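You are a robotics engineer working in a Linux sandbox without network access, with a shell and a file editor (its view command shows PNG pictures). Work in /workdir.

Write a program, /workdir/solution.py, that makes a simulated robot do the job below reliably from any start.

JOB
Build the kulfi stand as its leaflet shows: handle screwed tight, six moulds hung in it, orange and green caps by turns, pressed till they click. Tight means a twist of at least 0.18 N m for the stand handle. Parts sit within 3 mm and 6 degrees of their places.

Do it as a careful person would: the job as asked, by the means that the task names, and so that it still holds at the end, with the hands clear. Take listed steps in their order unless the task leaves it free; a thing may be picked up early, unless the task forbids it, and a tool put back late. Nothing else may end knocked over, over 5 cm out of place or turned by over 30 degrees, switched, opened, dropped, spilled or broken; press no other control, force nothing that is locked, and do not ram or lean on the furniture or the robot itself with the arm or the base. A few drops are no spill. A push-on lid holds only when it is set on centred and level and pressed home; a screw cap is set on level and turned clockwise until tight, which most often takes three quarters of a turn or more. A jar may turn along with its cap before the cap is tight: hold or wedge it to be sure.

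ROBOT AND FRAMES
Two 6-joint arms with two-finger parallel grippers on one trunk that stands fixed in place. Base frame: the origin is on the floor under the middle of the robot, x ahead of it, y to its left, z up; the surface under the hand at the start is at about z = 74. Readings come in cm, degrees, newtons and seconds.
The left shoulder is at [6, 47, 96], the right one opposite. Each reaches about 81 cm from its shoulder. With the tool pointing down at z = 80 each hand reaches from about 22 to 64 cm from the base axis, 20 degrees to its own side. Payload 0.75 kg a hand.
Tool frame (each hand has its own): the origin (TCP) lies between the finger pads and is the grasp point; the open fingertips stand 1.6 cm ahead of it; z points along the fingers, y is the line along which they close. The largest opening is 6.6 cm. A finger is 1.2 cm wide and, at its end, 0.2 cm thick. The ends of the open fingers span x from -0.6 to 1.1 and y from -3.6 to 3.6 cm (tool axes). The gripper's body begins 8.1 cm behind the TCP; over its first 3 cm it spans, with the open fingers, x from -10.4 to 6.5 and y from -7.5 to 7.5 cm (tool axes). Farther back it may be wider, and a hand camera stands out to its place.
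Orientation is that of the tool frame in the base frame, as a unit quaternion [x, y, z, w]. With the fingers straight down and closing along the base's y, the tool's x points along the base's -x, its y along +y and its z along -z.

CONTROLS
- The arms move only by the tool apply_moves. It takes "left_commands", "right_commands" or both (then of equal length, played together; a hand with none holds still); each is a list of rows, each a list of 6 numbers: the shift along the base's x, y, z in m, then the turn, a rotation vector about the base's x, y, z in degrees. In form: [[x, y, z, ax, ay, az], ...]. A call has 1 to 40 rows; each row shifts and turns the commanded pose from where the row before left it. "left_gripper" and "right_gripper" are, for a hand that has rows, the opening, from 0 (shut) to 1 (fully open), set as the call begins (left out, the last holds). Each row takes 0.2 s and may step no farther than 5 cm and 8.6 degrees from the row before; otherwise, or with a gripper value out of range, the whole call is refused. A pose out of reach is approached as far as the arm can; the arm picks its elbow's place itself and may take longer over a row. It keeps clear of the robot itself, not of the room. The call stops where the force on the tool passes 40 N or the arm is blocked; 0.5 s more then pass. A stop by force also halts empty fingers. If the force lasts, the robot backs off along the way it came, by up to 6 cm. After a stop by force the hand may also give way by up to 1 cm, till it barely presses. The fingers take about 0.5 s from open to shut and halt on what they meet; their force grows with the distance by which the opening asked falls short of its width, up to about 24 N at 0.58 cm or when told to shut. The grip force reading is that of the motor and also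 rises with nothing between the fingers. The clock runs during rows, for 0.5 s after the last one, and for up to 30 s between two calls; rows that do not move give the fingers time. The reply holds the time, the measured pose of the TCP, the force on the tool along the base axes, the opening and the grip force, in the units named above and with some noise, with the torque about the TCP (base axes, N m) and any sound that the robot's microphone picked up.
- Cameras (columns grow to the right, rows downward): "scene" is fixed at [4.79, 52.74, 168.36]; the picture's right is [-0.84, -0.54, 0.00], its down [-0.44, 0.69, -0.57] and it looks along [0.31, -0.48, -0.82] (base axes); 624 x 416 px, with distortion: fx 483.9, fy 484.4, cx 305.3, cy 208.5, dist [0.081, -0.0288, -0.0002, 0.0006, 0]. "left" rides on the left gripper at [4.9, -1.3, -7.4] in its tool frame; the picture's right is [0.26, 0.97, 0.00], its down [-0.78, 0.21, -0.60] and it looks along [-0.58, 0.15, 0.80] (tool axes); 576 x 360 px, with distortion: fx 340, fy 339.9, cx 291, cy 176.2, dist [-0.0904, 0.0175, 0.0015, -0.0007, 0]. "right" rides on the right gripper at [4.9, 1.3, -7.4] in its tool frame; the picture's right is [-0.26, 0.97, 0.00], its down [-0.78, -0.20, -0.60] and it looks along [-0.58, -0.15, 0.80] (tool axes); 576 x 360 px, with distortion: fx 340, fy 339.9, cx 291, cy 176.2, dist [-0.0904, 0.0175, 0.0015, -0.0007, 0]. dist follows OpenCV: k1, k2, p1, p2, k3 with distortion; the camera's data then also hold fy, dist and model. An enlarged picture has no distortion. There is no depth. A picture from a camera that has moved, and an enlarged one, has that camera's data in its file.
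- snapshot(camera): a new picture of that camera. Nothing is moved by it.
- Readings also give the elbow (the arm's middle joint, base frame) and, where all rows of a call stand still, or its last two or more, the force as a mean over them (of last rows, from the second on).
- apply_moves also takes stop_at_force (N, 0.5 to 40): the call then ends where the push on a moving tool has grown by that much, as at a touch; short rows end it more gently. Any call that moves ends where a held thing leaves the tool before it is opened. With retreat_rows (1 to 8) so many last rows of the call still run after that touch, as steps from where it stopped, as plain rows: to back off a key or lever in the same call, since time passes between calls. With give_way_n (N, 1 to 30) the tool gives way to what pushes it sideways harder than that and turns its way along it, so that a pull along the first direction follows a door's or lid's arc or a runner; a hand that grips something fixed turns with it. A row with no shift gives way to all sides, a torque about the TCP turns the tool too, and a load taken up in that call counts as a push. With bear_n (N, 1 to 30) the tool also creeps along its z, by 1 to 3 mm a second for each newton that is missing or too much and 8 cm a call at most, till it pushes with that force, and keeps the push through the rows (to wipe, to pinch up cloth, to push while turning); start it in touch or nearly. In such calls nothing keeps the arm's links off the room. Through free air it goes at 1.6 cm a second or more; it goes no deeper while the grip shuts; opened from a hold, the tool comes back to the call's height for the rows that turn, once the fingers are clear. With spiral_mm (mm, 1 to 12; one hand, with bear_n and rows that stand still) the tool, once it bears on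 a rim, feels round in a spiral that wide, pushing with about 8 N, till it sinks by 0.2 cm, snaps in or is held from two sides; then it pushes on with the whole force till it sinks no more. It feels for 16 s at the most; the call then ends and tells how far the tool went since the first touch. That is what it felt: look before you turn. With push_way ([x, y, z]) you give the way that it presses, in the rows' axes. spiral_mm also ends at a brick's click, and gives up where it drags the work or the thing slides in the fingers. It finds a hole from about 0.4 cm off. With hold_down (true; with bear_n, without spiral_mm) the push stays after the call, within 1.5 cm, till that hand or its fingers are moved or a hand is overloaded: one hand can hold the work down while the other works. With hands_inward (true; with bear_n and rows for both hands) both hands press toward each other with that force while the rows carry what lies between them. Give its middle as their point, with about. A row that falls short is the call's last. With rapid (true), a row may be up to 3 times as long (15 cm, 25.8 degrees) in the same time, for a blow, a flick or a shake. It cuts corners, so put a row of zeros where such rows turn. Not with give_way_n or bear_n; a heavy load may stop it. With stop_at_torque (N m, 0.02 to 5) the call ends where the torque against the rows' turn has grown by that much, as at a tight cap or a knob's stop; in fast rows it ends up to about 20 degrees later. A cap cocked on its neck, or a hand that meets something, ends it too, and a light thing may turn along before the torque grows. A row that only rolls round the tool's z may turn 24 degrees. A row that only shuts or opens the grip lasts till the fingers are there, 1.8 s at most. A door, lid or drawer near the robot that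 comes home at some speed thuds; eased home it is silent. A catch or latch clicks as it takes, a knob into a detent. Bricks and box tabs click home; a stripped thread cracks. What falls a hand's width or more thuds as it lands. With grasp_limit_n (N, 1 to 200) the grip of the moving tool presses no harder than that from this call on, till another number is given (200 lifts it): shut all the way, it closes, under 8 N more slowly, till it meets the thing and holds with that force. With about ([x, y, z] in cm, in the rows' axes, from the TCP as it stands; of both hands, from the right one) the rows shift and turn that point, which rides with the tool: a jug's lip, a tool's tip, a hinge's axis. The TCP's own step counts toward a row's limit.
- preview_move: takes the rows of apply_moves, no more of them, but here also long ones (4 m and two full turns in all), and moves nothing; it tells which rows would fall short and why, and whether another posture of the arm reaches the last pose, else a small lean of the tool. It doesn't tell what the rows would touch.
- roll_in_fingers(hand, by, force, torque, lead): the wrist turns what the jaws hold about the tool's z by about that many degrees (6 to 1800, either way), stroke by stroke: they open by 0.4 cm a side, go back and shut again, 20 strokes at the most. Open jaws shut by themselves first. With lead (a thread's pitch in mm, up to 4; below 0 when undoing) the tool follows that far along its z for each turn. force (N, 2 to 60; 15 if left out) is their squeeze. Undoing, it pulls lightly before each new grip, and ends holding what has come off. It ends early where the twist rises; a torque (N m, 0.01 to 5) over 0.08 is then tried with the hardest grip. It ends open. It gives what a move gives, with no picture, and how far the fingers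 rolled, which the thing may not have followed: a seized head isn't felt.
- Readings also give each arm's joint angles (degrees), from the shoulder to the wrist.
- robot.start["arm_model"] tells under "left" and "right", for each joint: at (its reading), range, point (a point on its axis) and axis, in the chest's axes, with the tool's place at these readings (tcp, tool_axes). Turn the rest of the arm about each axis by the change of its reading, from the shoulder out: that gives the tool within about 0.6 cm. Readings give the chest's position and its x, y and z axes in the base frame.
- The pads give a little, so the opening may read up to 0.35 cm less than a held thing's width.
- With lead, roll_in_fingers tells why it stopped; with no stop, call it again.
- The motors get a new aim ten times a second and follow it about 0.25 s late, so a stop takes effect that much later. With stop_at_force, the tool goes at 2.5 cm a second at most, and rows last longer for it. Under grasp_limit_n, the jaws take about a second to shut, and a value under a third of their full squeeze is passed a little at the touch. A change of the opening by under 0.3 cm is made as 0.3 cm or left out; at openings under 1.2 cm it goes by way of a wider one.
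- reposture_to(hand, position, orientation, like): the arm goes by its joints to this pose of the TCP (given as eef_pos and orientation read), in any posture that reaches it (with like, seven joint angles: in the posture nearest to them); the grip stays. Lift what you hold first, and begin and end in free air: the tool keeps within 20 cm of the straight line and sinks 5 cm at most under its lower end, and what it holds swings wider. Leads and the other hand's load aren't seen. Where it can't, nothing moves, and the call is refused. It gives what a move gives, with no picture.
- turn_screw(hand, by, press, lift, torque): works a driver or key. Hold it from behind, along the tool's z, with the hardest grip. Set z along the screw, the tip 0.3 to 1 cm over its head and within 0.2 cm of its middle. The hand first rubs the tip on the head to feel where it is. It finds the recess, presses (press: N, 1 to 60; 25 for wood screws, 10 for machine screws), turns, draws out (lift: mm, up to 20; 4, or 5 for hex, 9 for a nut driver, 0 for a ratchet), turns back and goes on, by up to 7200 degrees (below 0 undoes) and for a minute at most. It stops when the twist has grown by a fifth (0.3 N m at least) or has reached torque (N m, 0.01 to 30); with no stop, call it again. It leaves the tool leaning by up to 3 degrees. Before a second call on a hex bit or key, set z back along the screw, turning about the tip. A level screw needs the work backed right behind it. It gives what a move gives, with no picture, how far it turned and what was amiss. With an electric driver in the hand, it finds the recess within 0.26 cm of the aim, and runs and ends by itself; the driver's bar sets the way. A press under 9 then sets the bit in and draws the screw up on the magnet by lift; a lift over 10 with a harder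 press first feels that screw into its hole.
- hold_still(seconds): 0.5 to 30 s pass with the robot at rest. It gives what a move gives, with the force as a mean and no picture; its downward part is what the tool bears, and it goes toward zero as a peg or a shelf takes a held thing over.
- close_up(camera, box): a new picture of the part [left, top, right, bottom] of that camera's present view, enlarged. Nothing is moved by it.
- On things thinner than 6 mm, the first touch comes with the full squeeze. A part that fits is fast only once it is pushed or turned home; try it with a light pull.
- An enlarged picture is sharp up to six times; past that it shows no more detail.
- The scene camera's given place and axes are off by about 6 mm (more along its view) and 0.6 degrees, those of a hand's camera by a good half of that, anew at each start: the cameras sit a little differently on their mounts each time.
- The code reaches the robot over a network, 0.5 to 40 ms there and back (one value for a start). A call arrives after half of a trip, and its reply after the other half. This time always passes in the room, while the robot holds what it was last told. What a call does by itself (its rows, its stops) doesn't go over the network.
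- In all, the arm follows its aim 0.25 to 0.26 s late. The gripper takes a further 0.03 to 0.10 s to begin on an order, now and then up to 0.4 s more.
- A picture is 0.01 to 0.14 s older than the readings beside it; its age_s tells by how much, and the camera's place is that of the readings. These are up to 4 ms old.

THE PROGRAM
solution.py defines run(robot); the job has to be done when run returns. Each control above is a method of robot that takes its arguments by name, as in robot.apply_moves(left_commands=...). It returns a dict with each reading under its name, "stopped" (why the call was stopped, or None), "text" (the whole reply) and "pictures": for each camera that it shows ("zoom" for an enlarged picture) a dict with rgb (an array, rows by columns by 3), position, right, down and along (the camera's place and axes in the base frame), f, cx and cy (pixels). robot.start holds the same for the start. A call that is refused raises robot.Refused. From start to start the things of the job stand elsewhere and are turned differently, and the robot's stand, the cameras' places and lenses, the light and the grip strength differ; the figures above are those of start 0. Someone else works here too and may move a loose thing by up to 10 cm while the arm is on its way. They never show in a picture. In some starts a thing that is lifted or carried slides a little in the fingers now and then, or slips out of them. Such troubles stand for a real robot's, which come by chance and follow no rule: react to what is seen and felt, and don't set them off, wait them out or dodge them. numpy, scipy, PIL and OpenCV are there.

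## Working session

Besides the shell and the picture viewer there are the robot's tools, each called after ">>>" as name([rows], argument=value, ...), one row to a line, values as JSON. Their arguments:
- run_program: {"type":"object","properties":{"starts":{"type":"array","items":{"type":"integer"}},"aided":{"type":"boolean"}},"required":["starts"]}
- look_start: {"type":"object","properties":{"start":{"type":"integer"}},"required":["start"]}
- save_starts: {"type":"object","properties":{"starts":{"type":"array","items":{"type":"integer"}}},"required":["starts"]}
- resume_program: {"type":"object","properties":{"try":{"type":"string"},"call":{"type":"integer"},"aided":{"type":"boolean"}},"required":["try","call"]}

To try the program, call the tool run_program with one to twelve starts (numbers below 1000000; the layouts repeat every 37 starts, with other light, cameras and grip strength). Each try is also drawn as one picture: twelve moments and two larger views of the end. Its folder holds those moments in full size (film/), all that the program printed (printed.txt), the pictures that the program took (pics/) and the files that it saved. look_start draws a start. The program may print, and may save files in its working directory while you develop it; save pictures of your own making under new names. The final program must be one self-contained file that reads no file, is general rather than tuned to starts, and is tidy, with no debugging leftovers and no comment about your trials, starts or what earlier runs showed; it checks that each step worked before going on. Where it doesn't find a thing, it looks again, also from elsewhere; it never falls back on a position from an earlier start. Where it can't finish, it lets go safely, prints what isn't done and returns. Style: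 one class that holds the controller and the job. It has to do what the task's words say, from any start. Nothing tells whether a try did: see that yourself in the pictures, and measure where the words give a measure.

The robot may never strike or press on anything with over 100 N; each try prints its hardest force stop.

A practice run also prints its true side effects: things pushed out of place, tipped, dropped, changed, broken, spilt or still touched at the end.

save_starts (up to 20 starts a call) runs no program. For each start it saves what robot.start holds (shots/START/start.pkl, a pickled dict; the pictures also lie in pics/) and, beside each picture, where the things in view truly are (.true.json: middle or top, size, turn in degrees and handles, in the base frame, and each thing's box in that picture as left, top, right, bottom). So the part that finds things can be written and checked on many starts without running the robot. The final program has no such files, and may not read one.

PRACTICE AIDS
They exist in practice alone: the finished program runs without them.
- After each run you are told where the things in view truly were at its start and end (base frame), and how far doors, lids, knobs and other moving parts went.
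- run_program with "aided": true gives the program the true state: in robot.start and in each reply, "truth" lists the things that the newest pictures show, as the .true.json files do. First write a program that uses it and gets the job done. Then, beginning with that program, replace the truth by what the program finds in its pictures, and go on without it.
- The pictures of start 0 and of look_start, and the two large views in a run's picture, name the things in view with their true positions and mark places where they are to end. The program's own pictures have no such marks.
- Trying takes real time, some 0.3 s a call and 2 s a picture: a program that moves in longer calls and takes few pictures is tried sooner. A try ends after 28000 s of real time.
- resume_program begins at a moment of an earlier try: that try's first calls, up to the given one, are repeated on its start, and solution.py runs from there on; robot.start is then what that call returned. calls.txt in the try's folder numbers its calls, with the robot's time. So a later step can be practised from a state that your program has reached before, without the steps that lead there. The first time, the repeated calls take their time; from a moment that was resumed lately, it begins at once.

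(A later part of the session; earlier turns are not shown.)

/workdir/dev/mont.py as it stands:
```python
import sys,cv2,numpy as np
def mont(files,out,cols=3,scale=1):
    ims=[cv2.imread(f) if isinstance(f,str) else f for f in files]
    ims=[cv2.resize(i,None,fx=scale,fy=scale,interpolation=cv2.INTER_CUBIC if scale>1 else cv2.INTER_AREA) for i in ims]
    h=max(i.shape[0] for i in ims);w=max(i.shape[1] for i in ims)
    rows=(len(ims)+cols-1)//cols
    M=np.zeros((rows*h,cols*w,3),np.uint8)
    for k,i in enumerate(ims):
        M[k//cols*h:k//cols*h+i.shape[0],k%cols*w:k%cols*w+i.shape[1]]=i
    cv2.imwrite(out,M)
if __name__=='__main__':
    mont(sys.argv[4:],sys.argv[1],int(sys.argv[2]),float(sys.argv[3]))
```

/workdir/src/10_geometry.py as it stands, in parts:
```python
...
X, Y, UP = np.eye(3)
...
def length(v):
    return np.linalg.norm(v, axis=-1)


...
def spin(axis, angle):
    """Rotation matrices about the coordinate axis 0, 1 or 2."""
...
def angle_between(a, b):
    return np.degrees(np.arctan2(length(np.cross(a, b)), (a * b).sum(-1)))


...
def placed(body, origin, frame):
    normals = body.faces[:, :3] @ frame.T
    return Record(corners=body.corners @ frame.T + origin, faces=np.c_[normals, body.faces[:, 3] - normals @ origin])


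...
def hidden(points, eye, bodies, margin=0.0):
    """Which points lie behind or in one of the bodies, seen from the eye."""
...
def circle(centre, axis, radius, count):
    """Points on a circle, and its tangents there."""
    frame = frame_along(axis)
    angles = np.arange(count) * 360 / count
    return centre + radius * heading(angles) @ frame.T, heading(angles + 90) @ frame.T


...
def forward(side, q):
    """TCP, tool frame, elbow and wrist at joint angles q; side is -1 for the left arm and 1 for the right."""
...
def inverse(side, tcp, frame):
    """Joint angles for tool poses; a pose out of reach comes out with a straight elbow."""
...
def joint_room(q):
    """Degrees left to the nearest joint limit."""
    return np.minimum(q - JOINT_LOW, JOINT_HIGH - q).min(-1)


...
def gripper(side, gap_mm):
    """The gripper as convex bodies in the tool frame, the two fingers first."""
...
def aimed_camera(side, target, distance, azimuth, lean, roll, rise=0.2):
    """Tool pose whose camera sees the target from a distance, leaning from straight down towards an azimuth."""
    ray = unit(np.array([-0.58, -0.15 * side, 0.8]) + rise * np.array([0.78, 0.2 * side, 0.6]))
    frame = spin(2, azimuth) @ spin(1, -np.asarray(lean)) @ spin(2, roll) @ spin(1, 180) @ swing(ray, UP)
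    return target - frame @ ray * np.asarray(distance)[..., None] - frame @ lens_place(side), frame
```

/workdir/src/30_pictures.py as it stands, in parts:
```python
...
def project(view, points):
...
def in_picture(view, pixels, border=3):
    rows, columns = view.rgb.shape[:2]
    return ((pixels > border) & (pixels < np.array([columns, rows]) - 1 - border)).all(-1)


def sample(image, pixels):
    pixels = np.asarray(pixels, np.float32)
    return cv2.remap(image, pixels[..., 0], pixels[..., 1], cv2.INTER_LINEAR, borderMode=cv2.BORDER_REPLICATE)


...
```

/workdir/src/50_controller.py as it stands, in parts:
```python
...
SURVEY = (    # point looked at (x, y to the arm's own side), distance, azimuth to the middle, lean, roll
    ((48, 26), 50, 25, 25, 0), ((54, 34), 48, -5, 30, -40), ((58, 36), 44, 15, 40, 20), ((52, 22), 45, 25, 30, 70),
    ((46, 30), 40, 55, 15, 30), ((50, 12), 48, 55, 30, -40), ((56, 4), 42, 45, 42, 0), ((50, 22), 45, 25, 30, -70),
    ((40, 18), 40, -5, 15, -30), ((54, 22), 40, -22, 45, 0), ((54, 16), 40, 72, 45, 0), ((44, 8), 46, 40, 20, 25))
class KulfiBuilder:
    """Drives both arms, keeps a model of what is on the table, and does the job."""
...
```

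```bash
cd /workdir && grep -v '^$' runs/009_start0/printed.txt | cut -c1-220; for s in 1 6 19 27 35; do grep -v '^$' runs/009_start$s/printed.txt | grep -v '^left\|^right' | cut -c1-200 | sed -n '2,6p;$p'; done; du -sh runs/009_start0/*
```

```text
2 True /workdir/runs/009_start0
[54 79s] surveyed 2.317589013
[54 79s] calibrated 7.581846089
[[ 0.97  0.07 -0.33 -3.37 -0.28 -0.22  0.24  0.05 -0.06 -0.52 -0.05  0.46 -0.24 -0.29  0.02]
 [ 1.39  0.31 -0.48 -3.02 -2.53 -3.24 -0.27 -0.06  0.09 -0.28 -0.03  0.52 -0.12 -0.28 -0.03]] 674
left 0 [ 0.03 -0.1  -0.07] [ 0.04  0.04 -0.09] [ 0.08  0.08 -0.09] [-0.15  0.02 -0.02]
left 0 [-0.03 -0.03  0.06] [-0.03 -0.03  0.02] [0.05 0.03 0.03] [ 0.01  0.04 -0.21]
left 0 [ 0.02 -0.04 -0.03] [ 0.04  0.09 -0.27] [ 0.02  0.09 -0.21] [-0.05 -0.03 -0.09]
left 10 [0.07 0.04 0.  ] [ 0.02  0.01 -0.08] [-0.08 -0.1   0.31] [ 0.01 -0.07 -0.03]
left 10 [ 0.04 -0.04 -0.13] [-0.03 -0.01 -0.02] [-0.03 -0.09  0.06] [-0.    0.02  0.06]
left 10 [ 0.08 -0.05 -0.06] [-0.02  0.03 -0.46] [-0.01 -0.01 -0.07] [-0.03  0.05  0.22]
left 40 [0.06 0.14 0.01] [ 0.01  0.08 -0.2 ] [ 0.    0.06 -0.1 ] [-0.09 -0.14 -0.04]
left 40 [ 0.07  0.09 -0.01] [0.07 0.01 0.05] [ 0.06 -0.01  0.06] [-0.05 -0.   -0.17]
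left 40 [-0.07 -0.13  0.11] [0.06 0.07 0.06] [ 0.08  0.17 -0.29] [-0.04 -0.04  0.05]
[[ 0.04 -0.09 -0.3   0.22  0.12 -0.  ]
 [ 0.03  0.23  0.1  -0.    0.2  -0.28]]
right 0 [-0.1   0.02 -0.15] [-0.04 -0.03 -0.18] [-0.02  0.13  0.  ] [ 0.14 -0.01  0.03]
right 0 [ 0.03 -0.03  0.02] [-0.02  0.03 -0.09] [-0.09 -0.01 -0.09] [-0.01 -0.   -0.03]
right 0 [ 0.07 -0.06  0.08] [ 0.03  0.05 -0.03] [0.02 0.05 0.02] [0.02 0.05 0.02]
right 10 [ 0.03 -0.08 -0.01] [ 0.   -0.02 -0.04] [-0.05  0.05  0.09] [-0.01  0.14 -0.04]
right 10 [ 0.06  0.05 -0.08] [-0.03 -0.08 -0.23] [0.04 0.02 0.  ] [ 0.04 -0.04  0.04]
right 10 [ 0.02 -0.04 -0.08] [ 0.01  0.01 -0.15] [-0.    0.01 -0.15] [ 0.02  0.02 -0.02]
right 40 [0.03 0.04 0.17] [-0.09  0.06 -0.11] [-0.02 -0.01 -0.15] [ 0.17 -0.13  0.03]
right 40 [ 0.09 -0.1   0.01] [ 0.21 -0.11  0.07] [-0.07 -0.01 -0.17] [-0.08 -0.04 -0.26]
right 40 [-0.08 -0.12 -0.16] [-0.11 -0.08 -0.03] [-0.07 -0.03 -0.05] [0.13 0.04 0.15]
[[ 0.09 -0.1  -0.01  0.24  0.38  0.43]
 [ 0.02  0.   -0.16 -0.08  0.03  0.14]]
[134 171s] real 162 s, cpu 8 s
[54 78s] surveyed 2.558192657
[54 78s] calibrated 9.404204697
[[-0.03  0.16 -0.06 -1.17 -0.48  0.93 -0.25  0.02 -0.32  0.4  -0.16 -0.16 -0.17  0.06 -0.  ]
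 [-0.42  0.38  0.3   2.5  -1.33 -3.19  0.24 -0.02  0.33 -0.15 -0.05 -0.07 -0.12 -0.13 -0.04]] 735
[[ 0.1   0.07  0.02 -0.15  0.27  0.35]
[134 170s] real 175 s, cpu 10 s
[54 77s] surveyed 2.70556539
[54 77s] calibrated 9.053673737
[[-0.19 -0.55  0.01 -1.09  2.54 -0.27 -0.18  0.14 -0.47 -0.48 -0.11  0.29 -0.24 -0.1   0.03]
 [-0.46  0.07  0.14  3.48  0.07  2.78  0.17 -0.14  0.48  0.11  0.03  0.53 -0.31 -0.16  0.02]] 617
[[-0.03 -0.13  0.1   0.3   0.14 -0.03]
[134 170s] real 165 s, cpu 9 s
[54 78s] surveyed 2.322690339
[54 78s] calibrated 6.633584406
[[-0.42  0.21 -0.5   2.28 -2.1  -2.05  0.02 -0.09  0.16  0.17 -0.14 -0.17 -0.19  0.13  0.03]
 [-0.33 -0.16  0.02 -0.75 -1.18  0.36 -0.09  0.09 -0.1   0.69  0.34 -0.35 -0.1   0.42  0.  ]] 560
[[-0.02 -0.05 -0.19  0.03  0.39 -0.08]
[134 170s] real 162 s, cpu 7 s
[54 78s] surveyed 2.362416473
[54 78s] calibrated 8.092060392
[[-0.57  0.17  0.01  1.9   0.1   0.07  0.11 -0.08  0.43  0.13 -0.4   0.21 -0.19 -0.25  0.03]
 [-0.37 -0.34 -0.22  0.28  0.77  2.66 -0.13  0.08 -0.42 -0.16 -0.17  0.36  0.04  0.05  0.04]] 519
[[ 0.02  0.01  0.16  0.2   0.23  0.08]
[134 169s] real 163 s, cpu 8 s
[54 78s] surveyed 2.433261684
[54 78s] calibrated 9.151104531
[[-0.63 -0.12 -0.06 -0.51 -0.37 -0.99 -0.46  0.18  0.02  0.29 -0.43 -0.51 -0.24  0.12  0.03]
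 [-1.38 -0.16 -0.48  6.26 -0.23  3.61  0.46 -0.18 -0.02  0.45  0.3  -0.56 -0.17 -0.41  0.04]] 740
[[-0.01 -0.11  0.08 -0.09  0.2   0.12]
[134 173s] real 170 s, cpu 9 s
4.0K	runs/009_start0/calls.txt
3.2M	runs/009_start0/film
1.5M	runs/009_start0/film.png
7.7M	runs/009_start0/log.pkl
7.8M	runs/009_start0/pics
8.0K	runs/009_start0/printed.txt
28K	runs/009_start0/solution.py
```

```bash
cd /workdir
cat > dev/off.py <<'E'
import glob,pickle,sys,time
sys.path.insert(0,'/workdir/dev')
from mont import mont
exec(compile(''.join(open(f).read() for f in sorted(glob.glob('/workdir/src/[0-8]*.py'))),'SRC','exec'))
np.set_printoptions(precision=2,suppress=True,linewidth=200)
def load(run):
    D=pickle.load(open(glob.glob('/workdir/runs/'+run+'*')[0]+'/log.pkl' if '_' not in run else '/workdir/runs/'+run+'/log.pkl','rb'))
    for v in D['shots']: v.rgb=cv2.imdecode(v.rgb,cv2.IMREAD_COLOR)
    d=KulfiBuilder(Record(start=D['start'])); d.D=D; d.views=D['shots'][:24]; d.scenery=D['scenery']
    for a,e in zip(d.arms,D['errors']): a.errors=e
    T={}
    for v in d.views:
        for t in v.truth or []:
            if 'centre' in t: T[t['name'],tuple(np.round(t['centre']))]=t
    d.truth=list(T.values())
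    return d
def true_axis(t): return spin(2,t['yaw']-90)@spin(1,t['tilt'])@UP
def draw(v,P,im=None,col=(255,0,0),z=2):
    if im is None: im=cv2.resize(v.rgb[...,::-1],None,fx=z,fy=z,interpolation=cv2.INTER_CUBIC)
    for u in project(v,P):
        if abs(u).max()<5000: cv2.circle(im,tuple(np.int32(((u+.5)*z-.5)*16)),12,col,-1,cv2.LINE_AA,4)
    return im
RUNS=['009_start%d'%s for s in(0,1,6,19,27,35)]
E
cat > dev/t1.py <<'E'
from off import *
out=[]
for r in RUNS:
    d=load(r); print(r,sorted(set(t['name'] for t in d.truth)) if r==RUNS[0] else '', np.histogram(d.scenery[:,2],np.arange(73,76,.2))[0])
    for side in(-1,1):
        V=[v for v in d.views if v.side==side]; s=''
        def col(P):
            C=[sample(v.rgb,project(v,P)[None])[0][ok] for v in V for ok in[in_picture(v,project(v,P))&~hidden(P,v.eye,v.robot,.3)] if ok.any()]
            return np.median(np.concatenate(C),0).astype(int) if C else None
        for n,off in(('orange cap',.8),('green cap',.8),('handle',.3),('sleeve',0),('mould',3.7)):
            P=np.array([t['centre']+off*UP for t in d.truth if n in t['name'] and (n!='mould' or t['tilt']<20)]); s+=' %s %s'%(n[:3],col(P))
        f=[t for t in d.truth if 'foot' in t['name']][0]['centre']; c=[t for t in d.truth if 'cap board' in t['name']][0]['centre']
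        print('  ',s,'wood',col(np.array([[f[0]-10,f[1],74]])),'board',col(np.array([[c[0]-2,c[1]+4,74.8]])))
    out+=[d.views[0].rgb[...,::-1],d.views[12].rgb[...,::-1]]
    print('  ',[(t['name'],t['centre'],t['yaw'],t['size']) for t in d.truth if 'board' in t['name'] or 'leaf' in t['name']])
mont(out,'tmp/a.png',4,.58)
E
python3 dev/t1.py
```

```text
009_start0 ['black sleeve', 'green cap', 'holed disc', 'kulfi mould', 'kulfi stand foot', 'orange cap', 'stand handle'] [ 1  2  1  6  0  7 10  8  6 12  8  4  6  9]Traceback (most recent call last):
  File "/workdir/dev/t1.py", line 12, in <module>
    f=[t for t in d.truth if 'foot' in t['name']][0]['centre']; c=[t for t in d.truth if 'cap board' in t['name']][0]['centre']
                                                                  ~~~~~~~~~~~~~~~~~~~~~~~~~~~~~~~~~~~~~~~~~~~~~~~~^^^
IndexError: list index out of range
```

View /workdir/tmp/a.png

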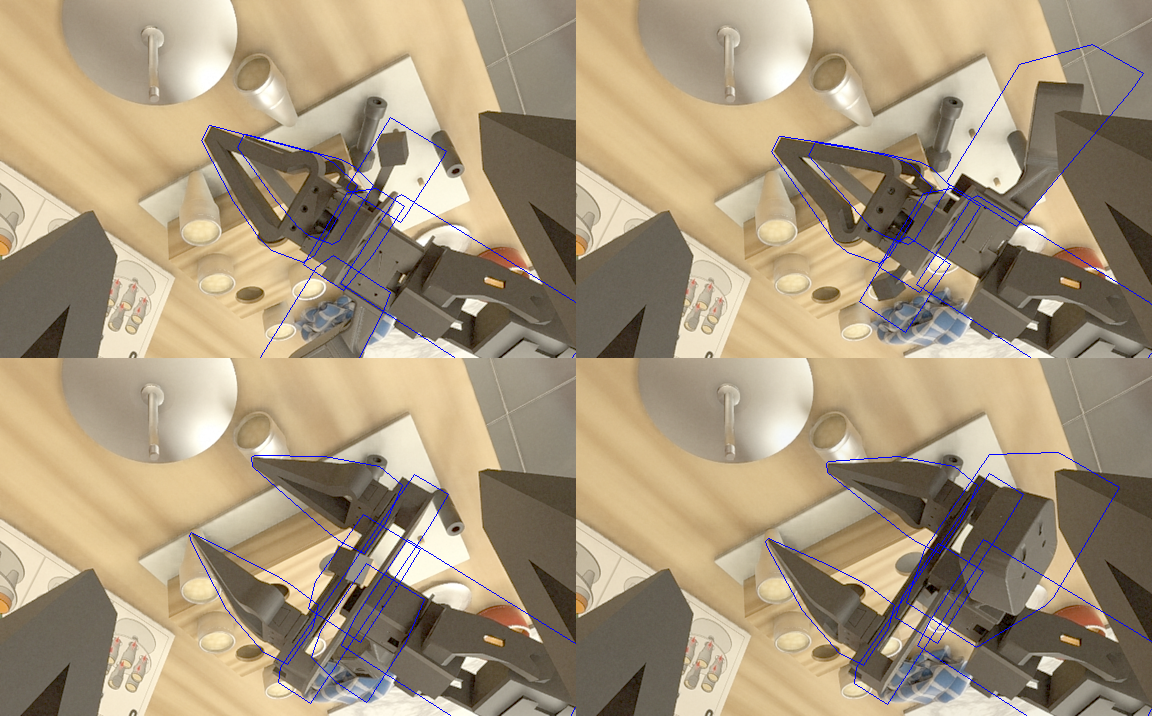

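```bash
cd /workdir && sed -i "s/c=\[t for t in d.truth if 'cap board' in t\['name'\]\]\[0\]\['centre'\]/c=np.array([t for t in d.truth if 'disc' in t['name']][0]['centre'])-[9,0,0]/; /print('  ',\[(t/d" dev/t1.py && rm tmp/a.png && python3 dev/t1.py
```

```text
009_start0 ['black sleeve', 'green cap', 'holed disc', 'kulfi mould', 'kulfi stand foot', 'orange cap', 'stand handle'] [ 1  2  1  6  0  7 10  8  6 12  8  4  6  9]
    ora [249 139  21] gre [102 151  45] han [83 71 56] sle [64 54 44] mou [240 202 127] wood [200 145  81] board [119 144  62]
    ora [240 139  39] gre [115 159  56] han [60 49 37] sle [49 39 27] mou [241 219 164] wood [205 151  88] board [208 184 146]
009_start1  [ 1  3  3  1  4  4  7 14 10  3  2  4  1  3]
    ora [228 126  10] gre [ 80 123  39] han [50 44 36] sle [47 38 26] mou [244 210 133] wood None board [215 200 162]
    ora [214 120  29] gre [ 93 135  50] han None sle [33 23 11] mou [222 194 136] wood None board [192 173 138]
009_start6  [ 0  0  1  0  2  3  2  8  8  6  9 10  3  4]
    ora [243 129   4] gre [ 96 143  41] han None sle [76 64 52] mou [236 194 115] wood [176 125  68] board [215 192 153]
    ora [218 119  25] gre [ 93 133  45] han [31 23 14] sle [214 174 120] mou [197 173 132] wood [161 115  63] board [199 178 141]
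009_start19  [ 1  1  4  6  5  6  9 17 20 15 14 16  6  1]
    ora [255 144  23] gre [112 158  50] han [67 54 40] sle [60 48 39] mou [223 178 116] wood [231 170 104] board [108 152  49]
    ora [226 130  37] gre [ 95 135  46] han [44 37 27] sle [77 68 59] mou [203 169 124] wood [192 145  89] board [172 151 119]
009_start27  [ 1  2  2  1  2  8  6 11 13  9  7  6  3  3]
    ora [243 156  61] gre [102 155  51] han [55 50 40] sle [50 41 26] mou [246 217 146] wood [189 144  84] board [218 201 164]
    ora [255 176  76] gre [129 186  71] han [84 76 63] sle [184 156 116] mou [252 244 197] wood [225 179 116] board [249 233 193]
009_start35  [ 0  0  2  4  8  4  3  9  7 25 60 19  6  1]
    ora [236 130  34] gre [ 99 138  41] han [86 71 55] sle [76 61 48] mou [238 193 121] wood [199 140  78] board [218 186 144]
    ora [255 188  71] gre [138 182  65] han [109  92  76] sle [55 44 32] mou [249 207 132] wood [245 178 102] board [255 248 192]
```

View /workdir/tmp/a.png

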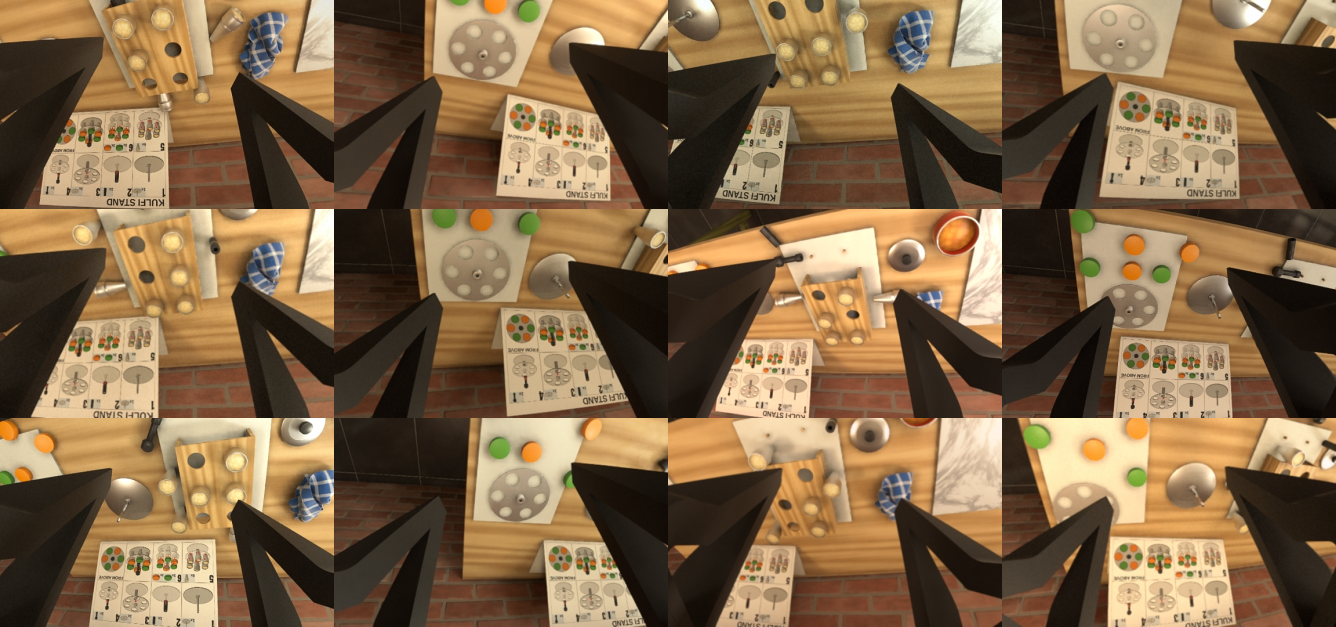

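```bash
cd /workdir && cat > dev/t2.py <<'E'
from off import *
d=load(RUNS[0]); v0=d.views[0]
tcp,R=forward(-1,v0.q)[:2]; mt=R.T@(v0.read_pose[0]-tcp); mR=R.T@v0.read_pose[1]
G=np.stack([*np.meshgrid(np.arange(78,17,-5.),np.arange(58,-59,-4.),indexing='ij'),np.full((13,30),76.)],-1); P=G.reshape(-1,3)
def cover(sv):
    (x,y),dist,az,lean,roll=sv; p,R=aimed_camera(-1,np.array([x,y,76.]),dist,-az,lean,roll,.2); q=inverse(-1,p,R)
    v=Record(**vars(v0)); v.eye=p+R@mt; v.frame=R@mR
    B=np.concatenate([b.corners for b in gripper(-1,66)])@R.T+p
    ok=joint_room(q)>8 and B[:,2].min()>95 and B[:,0].max()<57 and B[:,1].min()>-8 and B[:,1].max()<62 and p[0]>22
    dd=length(P-v.eye); el=angle_between(v.eye-P,UP)
    c=(in_picture(v,project(v,P),15)&~hidden(P,v.eye,[placed(b,p,R) for b in gripper(-1,66)[:2]],.3))*np.clip((75-dd)/20,0,1)*np.clip((60-el)/15,0,1)
    return ok,c.reshape(13,30),q
W=((G[...,1]>-10)|((G[...,0]<70)&(G[...,1]>-55)))*(G[...,0]>20)*((G[...,1]<52)|(G[...,0]>38))*1.
def total(S):
    C=sum(c for _,c,_ in S); C=C+C[:,::-1]; Q=np.array([q for *_,q in S])
    return (W*np.log(np.minimum(C,8)+.3)).sum()/W.sum()+.1*np.linalg.slogdet(np.cov(Q.T))[1],C
rng=np.random.default_rng(1); cur=[]
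def rnd(): return((int(rng.integers(13,34))*2,int(rng.integers(0,23))*2),int(rng.integers(17,25))*2,int(rng.integers(-8,18))*5,int(rng.integers(0,10))*5,int(rng.integers(-18,19))*5)
pool=[]
while len(pool)<1500:
    s=rnd(); c=cover(s)
    if c[0]: pool.append((s,c))
cur=list(range(12))
for it in range(4):
    for k in range(12):
        cur[k]=max(range(len(pool)),key=lambda j:total([pool[i][1] for i in cur[:k]+[j]+cur[k+1:]])[0])
print(total([pool[i][1] for i in cur])[1].round().astype(int))
from itertools import permutations
order=[]; last=np.array([-5.0,-25,100,0,100,0]); rest=cur[:]
while rest:
    j=min(rest,key=lambda i:abs(pool[i][1][2]-last).max()); rest.remove(j); order.append(j); last=pool[j][1][2]
for j in order: print(pool[j][0],pool[j][1][2].round())
E
python3 dev/t2.py
```

```text
[[ 1  1  1  3  2  2  1  1  1  2  2  2  2  1  1  1  1  2  2  2  2  1  1  1  2  2  3  1  1  1]
 [ 1  2  2  3  4  4  3  2  2  4  3  2  2  3  3  3  3  2  2  3  4  2  2  3  4  4  3  2  2  1]
 [ 2  2  3  4  4  4  4  5  5  5  4  4  4  5  3  3  5  4  4  4  5  5  5  4  4  4  4  3  2  2]
 [ 2  4  5  4  4  4  5  6  7  6  6  5  6  6  6  6  6  6  5  6  6  7  6  5  4  4  4  5  4  2]
 [ 3  4  5  5  5  5  5  6  7  7  6  6  8  7  7  7  7  8  6  6  7  7  6  5  5  5  5  5  4  3]
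 [ 3  5  5  5  8  7  8  8 10 11  8  6  8  8  7  7  8  8  6  8 11 10  8  8  7  8  5  5  5  3]
 [ 4  5  7  7  7  7  9  8  9  9  6  8  9  8  7  7  8  9  8  6  9  9  8  9  7  7  7  7  5  4]
 [ 3  5  5  6  6  7  7  6  7  7  5  6  8  8  8  8  8  8  6  5  7  7  6  7  7  6  6  5  5  3]
 [ 4  4  5  6  7  7  8  6  6  7  6  5  9  9  8  8  9  9  5  6  7  6  6  8  7  7  6  5  4  4]
 [ 2  2  5  5  5  7  7  7  6  6  4  4  7  8  8  8  8  7  4  4  6  6  7  7  7  5  5  5  2  2]
 [ 2  2  4  4  4  5  7  8  7  6  6  4  5  7  7  7  7  5  4  6  6  7  8  7  5  4  4  4  2  2]
 [ 1  1  2  2  3  3  3  7  7  6  5  7  6  6  5  5  6  6  7  5  6  7  7  3  3  3  2  2  1  1]
 [ 1  1  2  1  1  1  2  2  3  3  3  3  2  2  0  0  2  2  3  3  3  3  2  2  1  1  1  2  1  1]]
((54, 28), 40, 45, 35, 80) [-14.   3. 107.  44.  81.   2.]
((34, 4), 46, 60, 15, 50) [ 44.  15.  62.  24. 105.  37.]
((56, 32), 46, 10, 10, 80) [ 5. 12. 66. 26. 92. 76.]
((60, 0), 48, -5, 25, 70) [ 53.  32.  39.  -4.  76. 122.]
((58, 36), 42, -30, 25, 90) [ 29. -10. 110. -17.  43. 152.]
((38, 30), 48, -25, 20, 70) [ 56. -31. 111. -12.  72. 147.]
((38, 32), 48, 15, 25, 90) [ -8. -52. 127.  35.  86.  65.]
((38, 2), 40, 40, 40, 85) [ 51. -22. 139.  48.  23.  49.]
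((42, 34), 38, -20, 35, -90) [ 63.   0. 109. -29.  94.   4.]
((38, 42), 46, 20, 10, -80) [ 26. -17.  98. -23. 102. -76.]
((54, 2), 40, 85, 20, -85) [  41.   29.   54.  -10.   73. -124.]
((40, 44), 40, 65, 15, -90) [  -6.  -28.  120.   -1.   62. -158.]
```

```bash
cd /workdir && python3 - <<'E'
s=open('dev/t2.py').read()
s=s.replace("and p[0]>22","and p[0]>22 and q[1]>-33 and abs(q[5])<110").replace("cur=list(range(12))","pool+=[(s,cover(s)) for s in SURVEY]; cur=list(range(5))+list(range(1500,1512)); cur.remove(1500);cur.remove(1508)").replace("for k in range(12):","for k in range(5):").replace("+.1*np.linalg","+.03*np.linalg")
s=s.replace("for j in order: print(pool[j][0],pool[j][1][2].round())","print(tuple(pool[j][0] for j in order)); print([pool[j][1][0] for j in order])")
open('dev/t2.py','w').write(s)
E
python3 dev/t2.py
```

```text
[[ 1  1  3  1  2  2  3  4  4  3  2  2  2  1  2  2  1  2  2  2  3  4  4  3  2  2  1  3  1  1]
 [ 1  2  4  4  3  3  5  5  6  4  4  4  3  4  4  4  4  3  4  4  4  6  5  5  3  3  4  4  2  1]
 [ 3  2  4  5  5  4  6  7  8  6  6  8  6  6  7  7  6  6  8  6  6  8  7  6  4  5  5  4  2  3]
 [ 3  4  6  7  5  6  6  7  8  8 11 12 11 10  9  9 10 11 12 11  8  8  7  6  6  5  7  6  4  3]
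 [ 6  6  6  7  5  6  7  8  9 10 13 13 12 12 11 11 12 12 13 13 10  9  8  7  6  5  7  6  6  6]
 [ 6  6  7  7  5  6  8  9  9 12 14 12 12 11 10 10 11 12 12 14 12  9  9  8  6  5  7  7  6  6]
 [ 6  7  7  7  7  8  8 11  9  9  9 10  9 10 11 11 10  9 10  9  9  9 11  8  8  7  7  7  7  6]
 [ 5  6  6  6  6  8  8 10 10 10  8  7  8 10 10 10 10  8  7  8 10 10 10  8  8  6  6  6  6  5]
 [ 1  3  4  5  4  7  8  9  9  9  9  9 10 10  8  8 10 10  9  9  9  9  9  8  7  4  5  4  3  1]
 [ 1  3  3  3  3  6  8  8  8  7  8  9 10  7  7  7  7 10  9  8  7  8  8  8  6  3  3  3  3  1]
 [ 1  1  3  3  3  4  4  6  7  5  6  4  4  4  3  3  4  4  4  6  5  7  6  4  4  3  3  3  1  1]
 [ 1  1  3  2  2  2  2  4  6  5  6  4  3  4  3  3  4  3  4  6  5  6  4  2  2  2  2  3  1  1]
 [ 1  1  2  2  2  1  1  2  2  1  2  1  1  1  1  1  1  1  1  2  1  2  2  1  1  2  2  2  1  1]]
(((58, 36), 44, 15, 40, 20), ((56, 4), 42, 45, 42, 0), ((54, 34), 48, -5, 30, -40), ((46, 30), 40, 55, 15, 30), ((50, 22), 45, 25, 30, -70), ((50, 12), 48, 55, 30, -40), ((38, 44), 46, 35, 10, -60), ((30, 40), 48, 45, 15, -40), ((54, 16), 40, 72, 45, 0), ((44, 8), 46, 40, 20, 25), ((34, 4), 46, 60, 15, 50), ((54, 22), 40, -22, 45, 0), ((52, 22), 45, 25, 30, 70), ((44, 38), 46, 35, 15, 80), ((52, 44), 48, -40, 0, 70))
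[np.True_, np.True_, np.True_, np.False_, np.True_, np.True_, np.True_, np.True_, np.True_, np.True_, np.True_, np.True_, np.True_, np.True_, np.True_]
```

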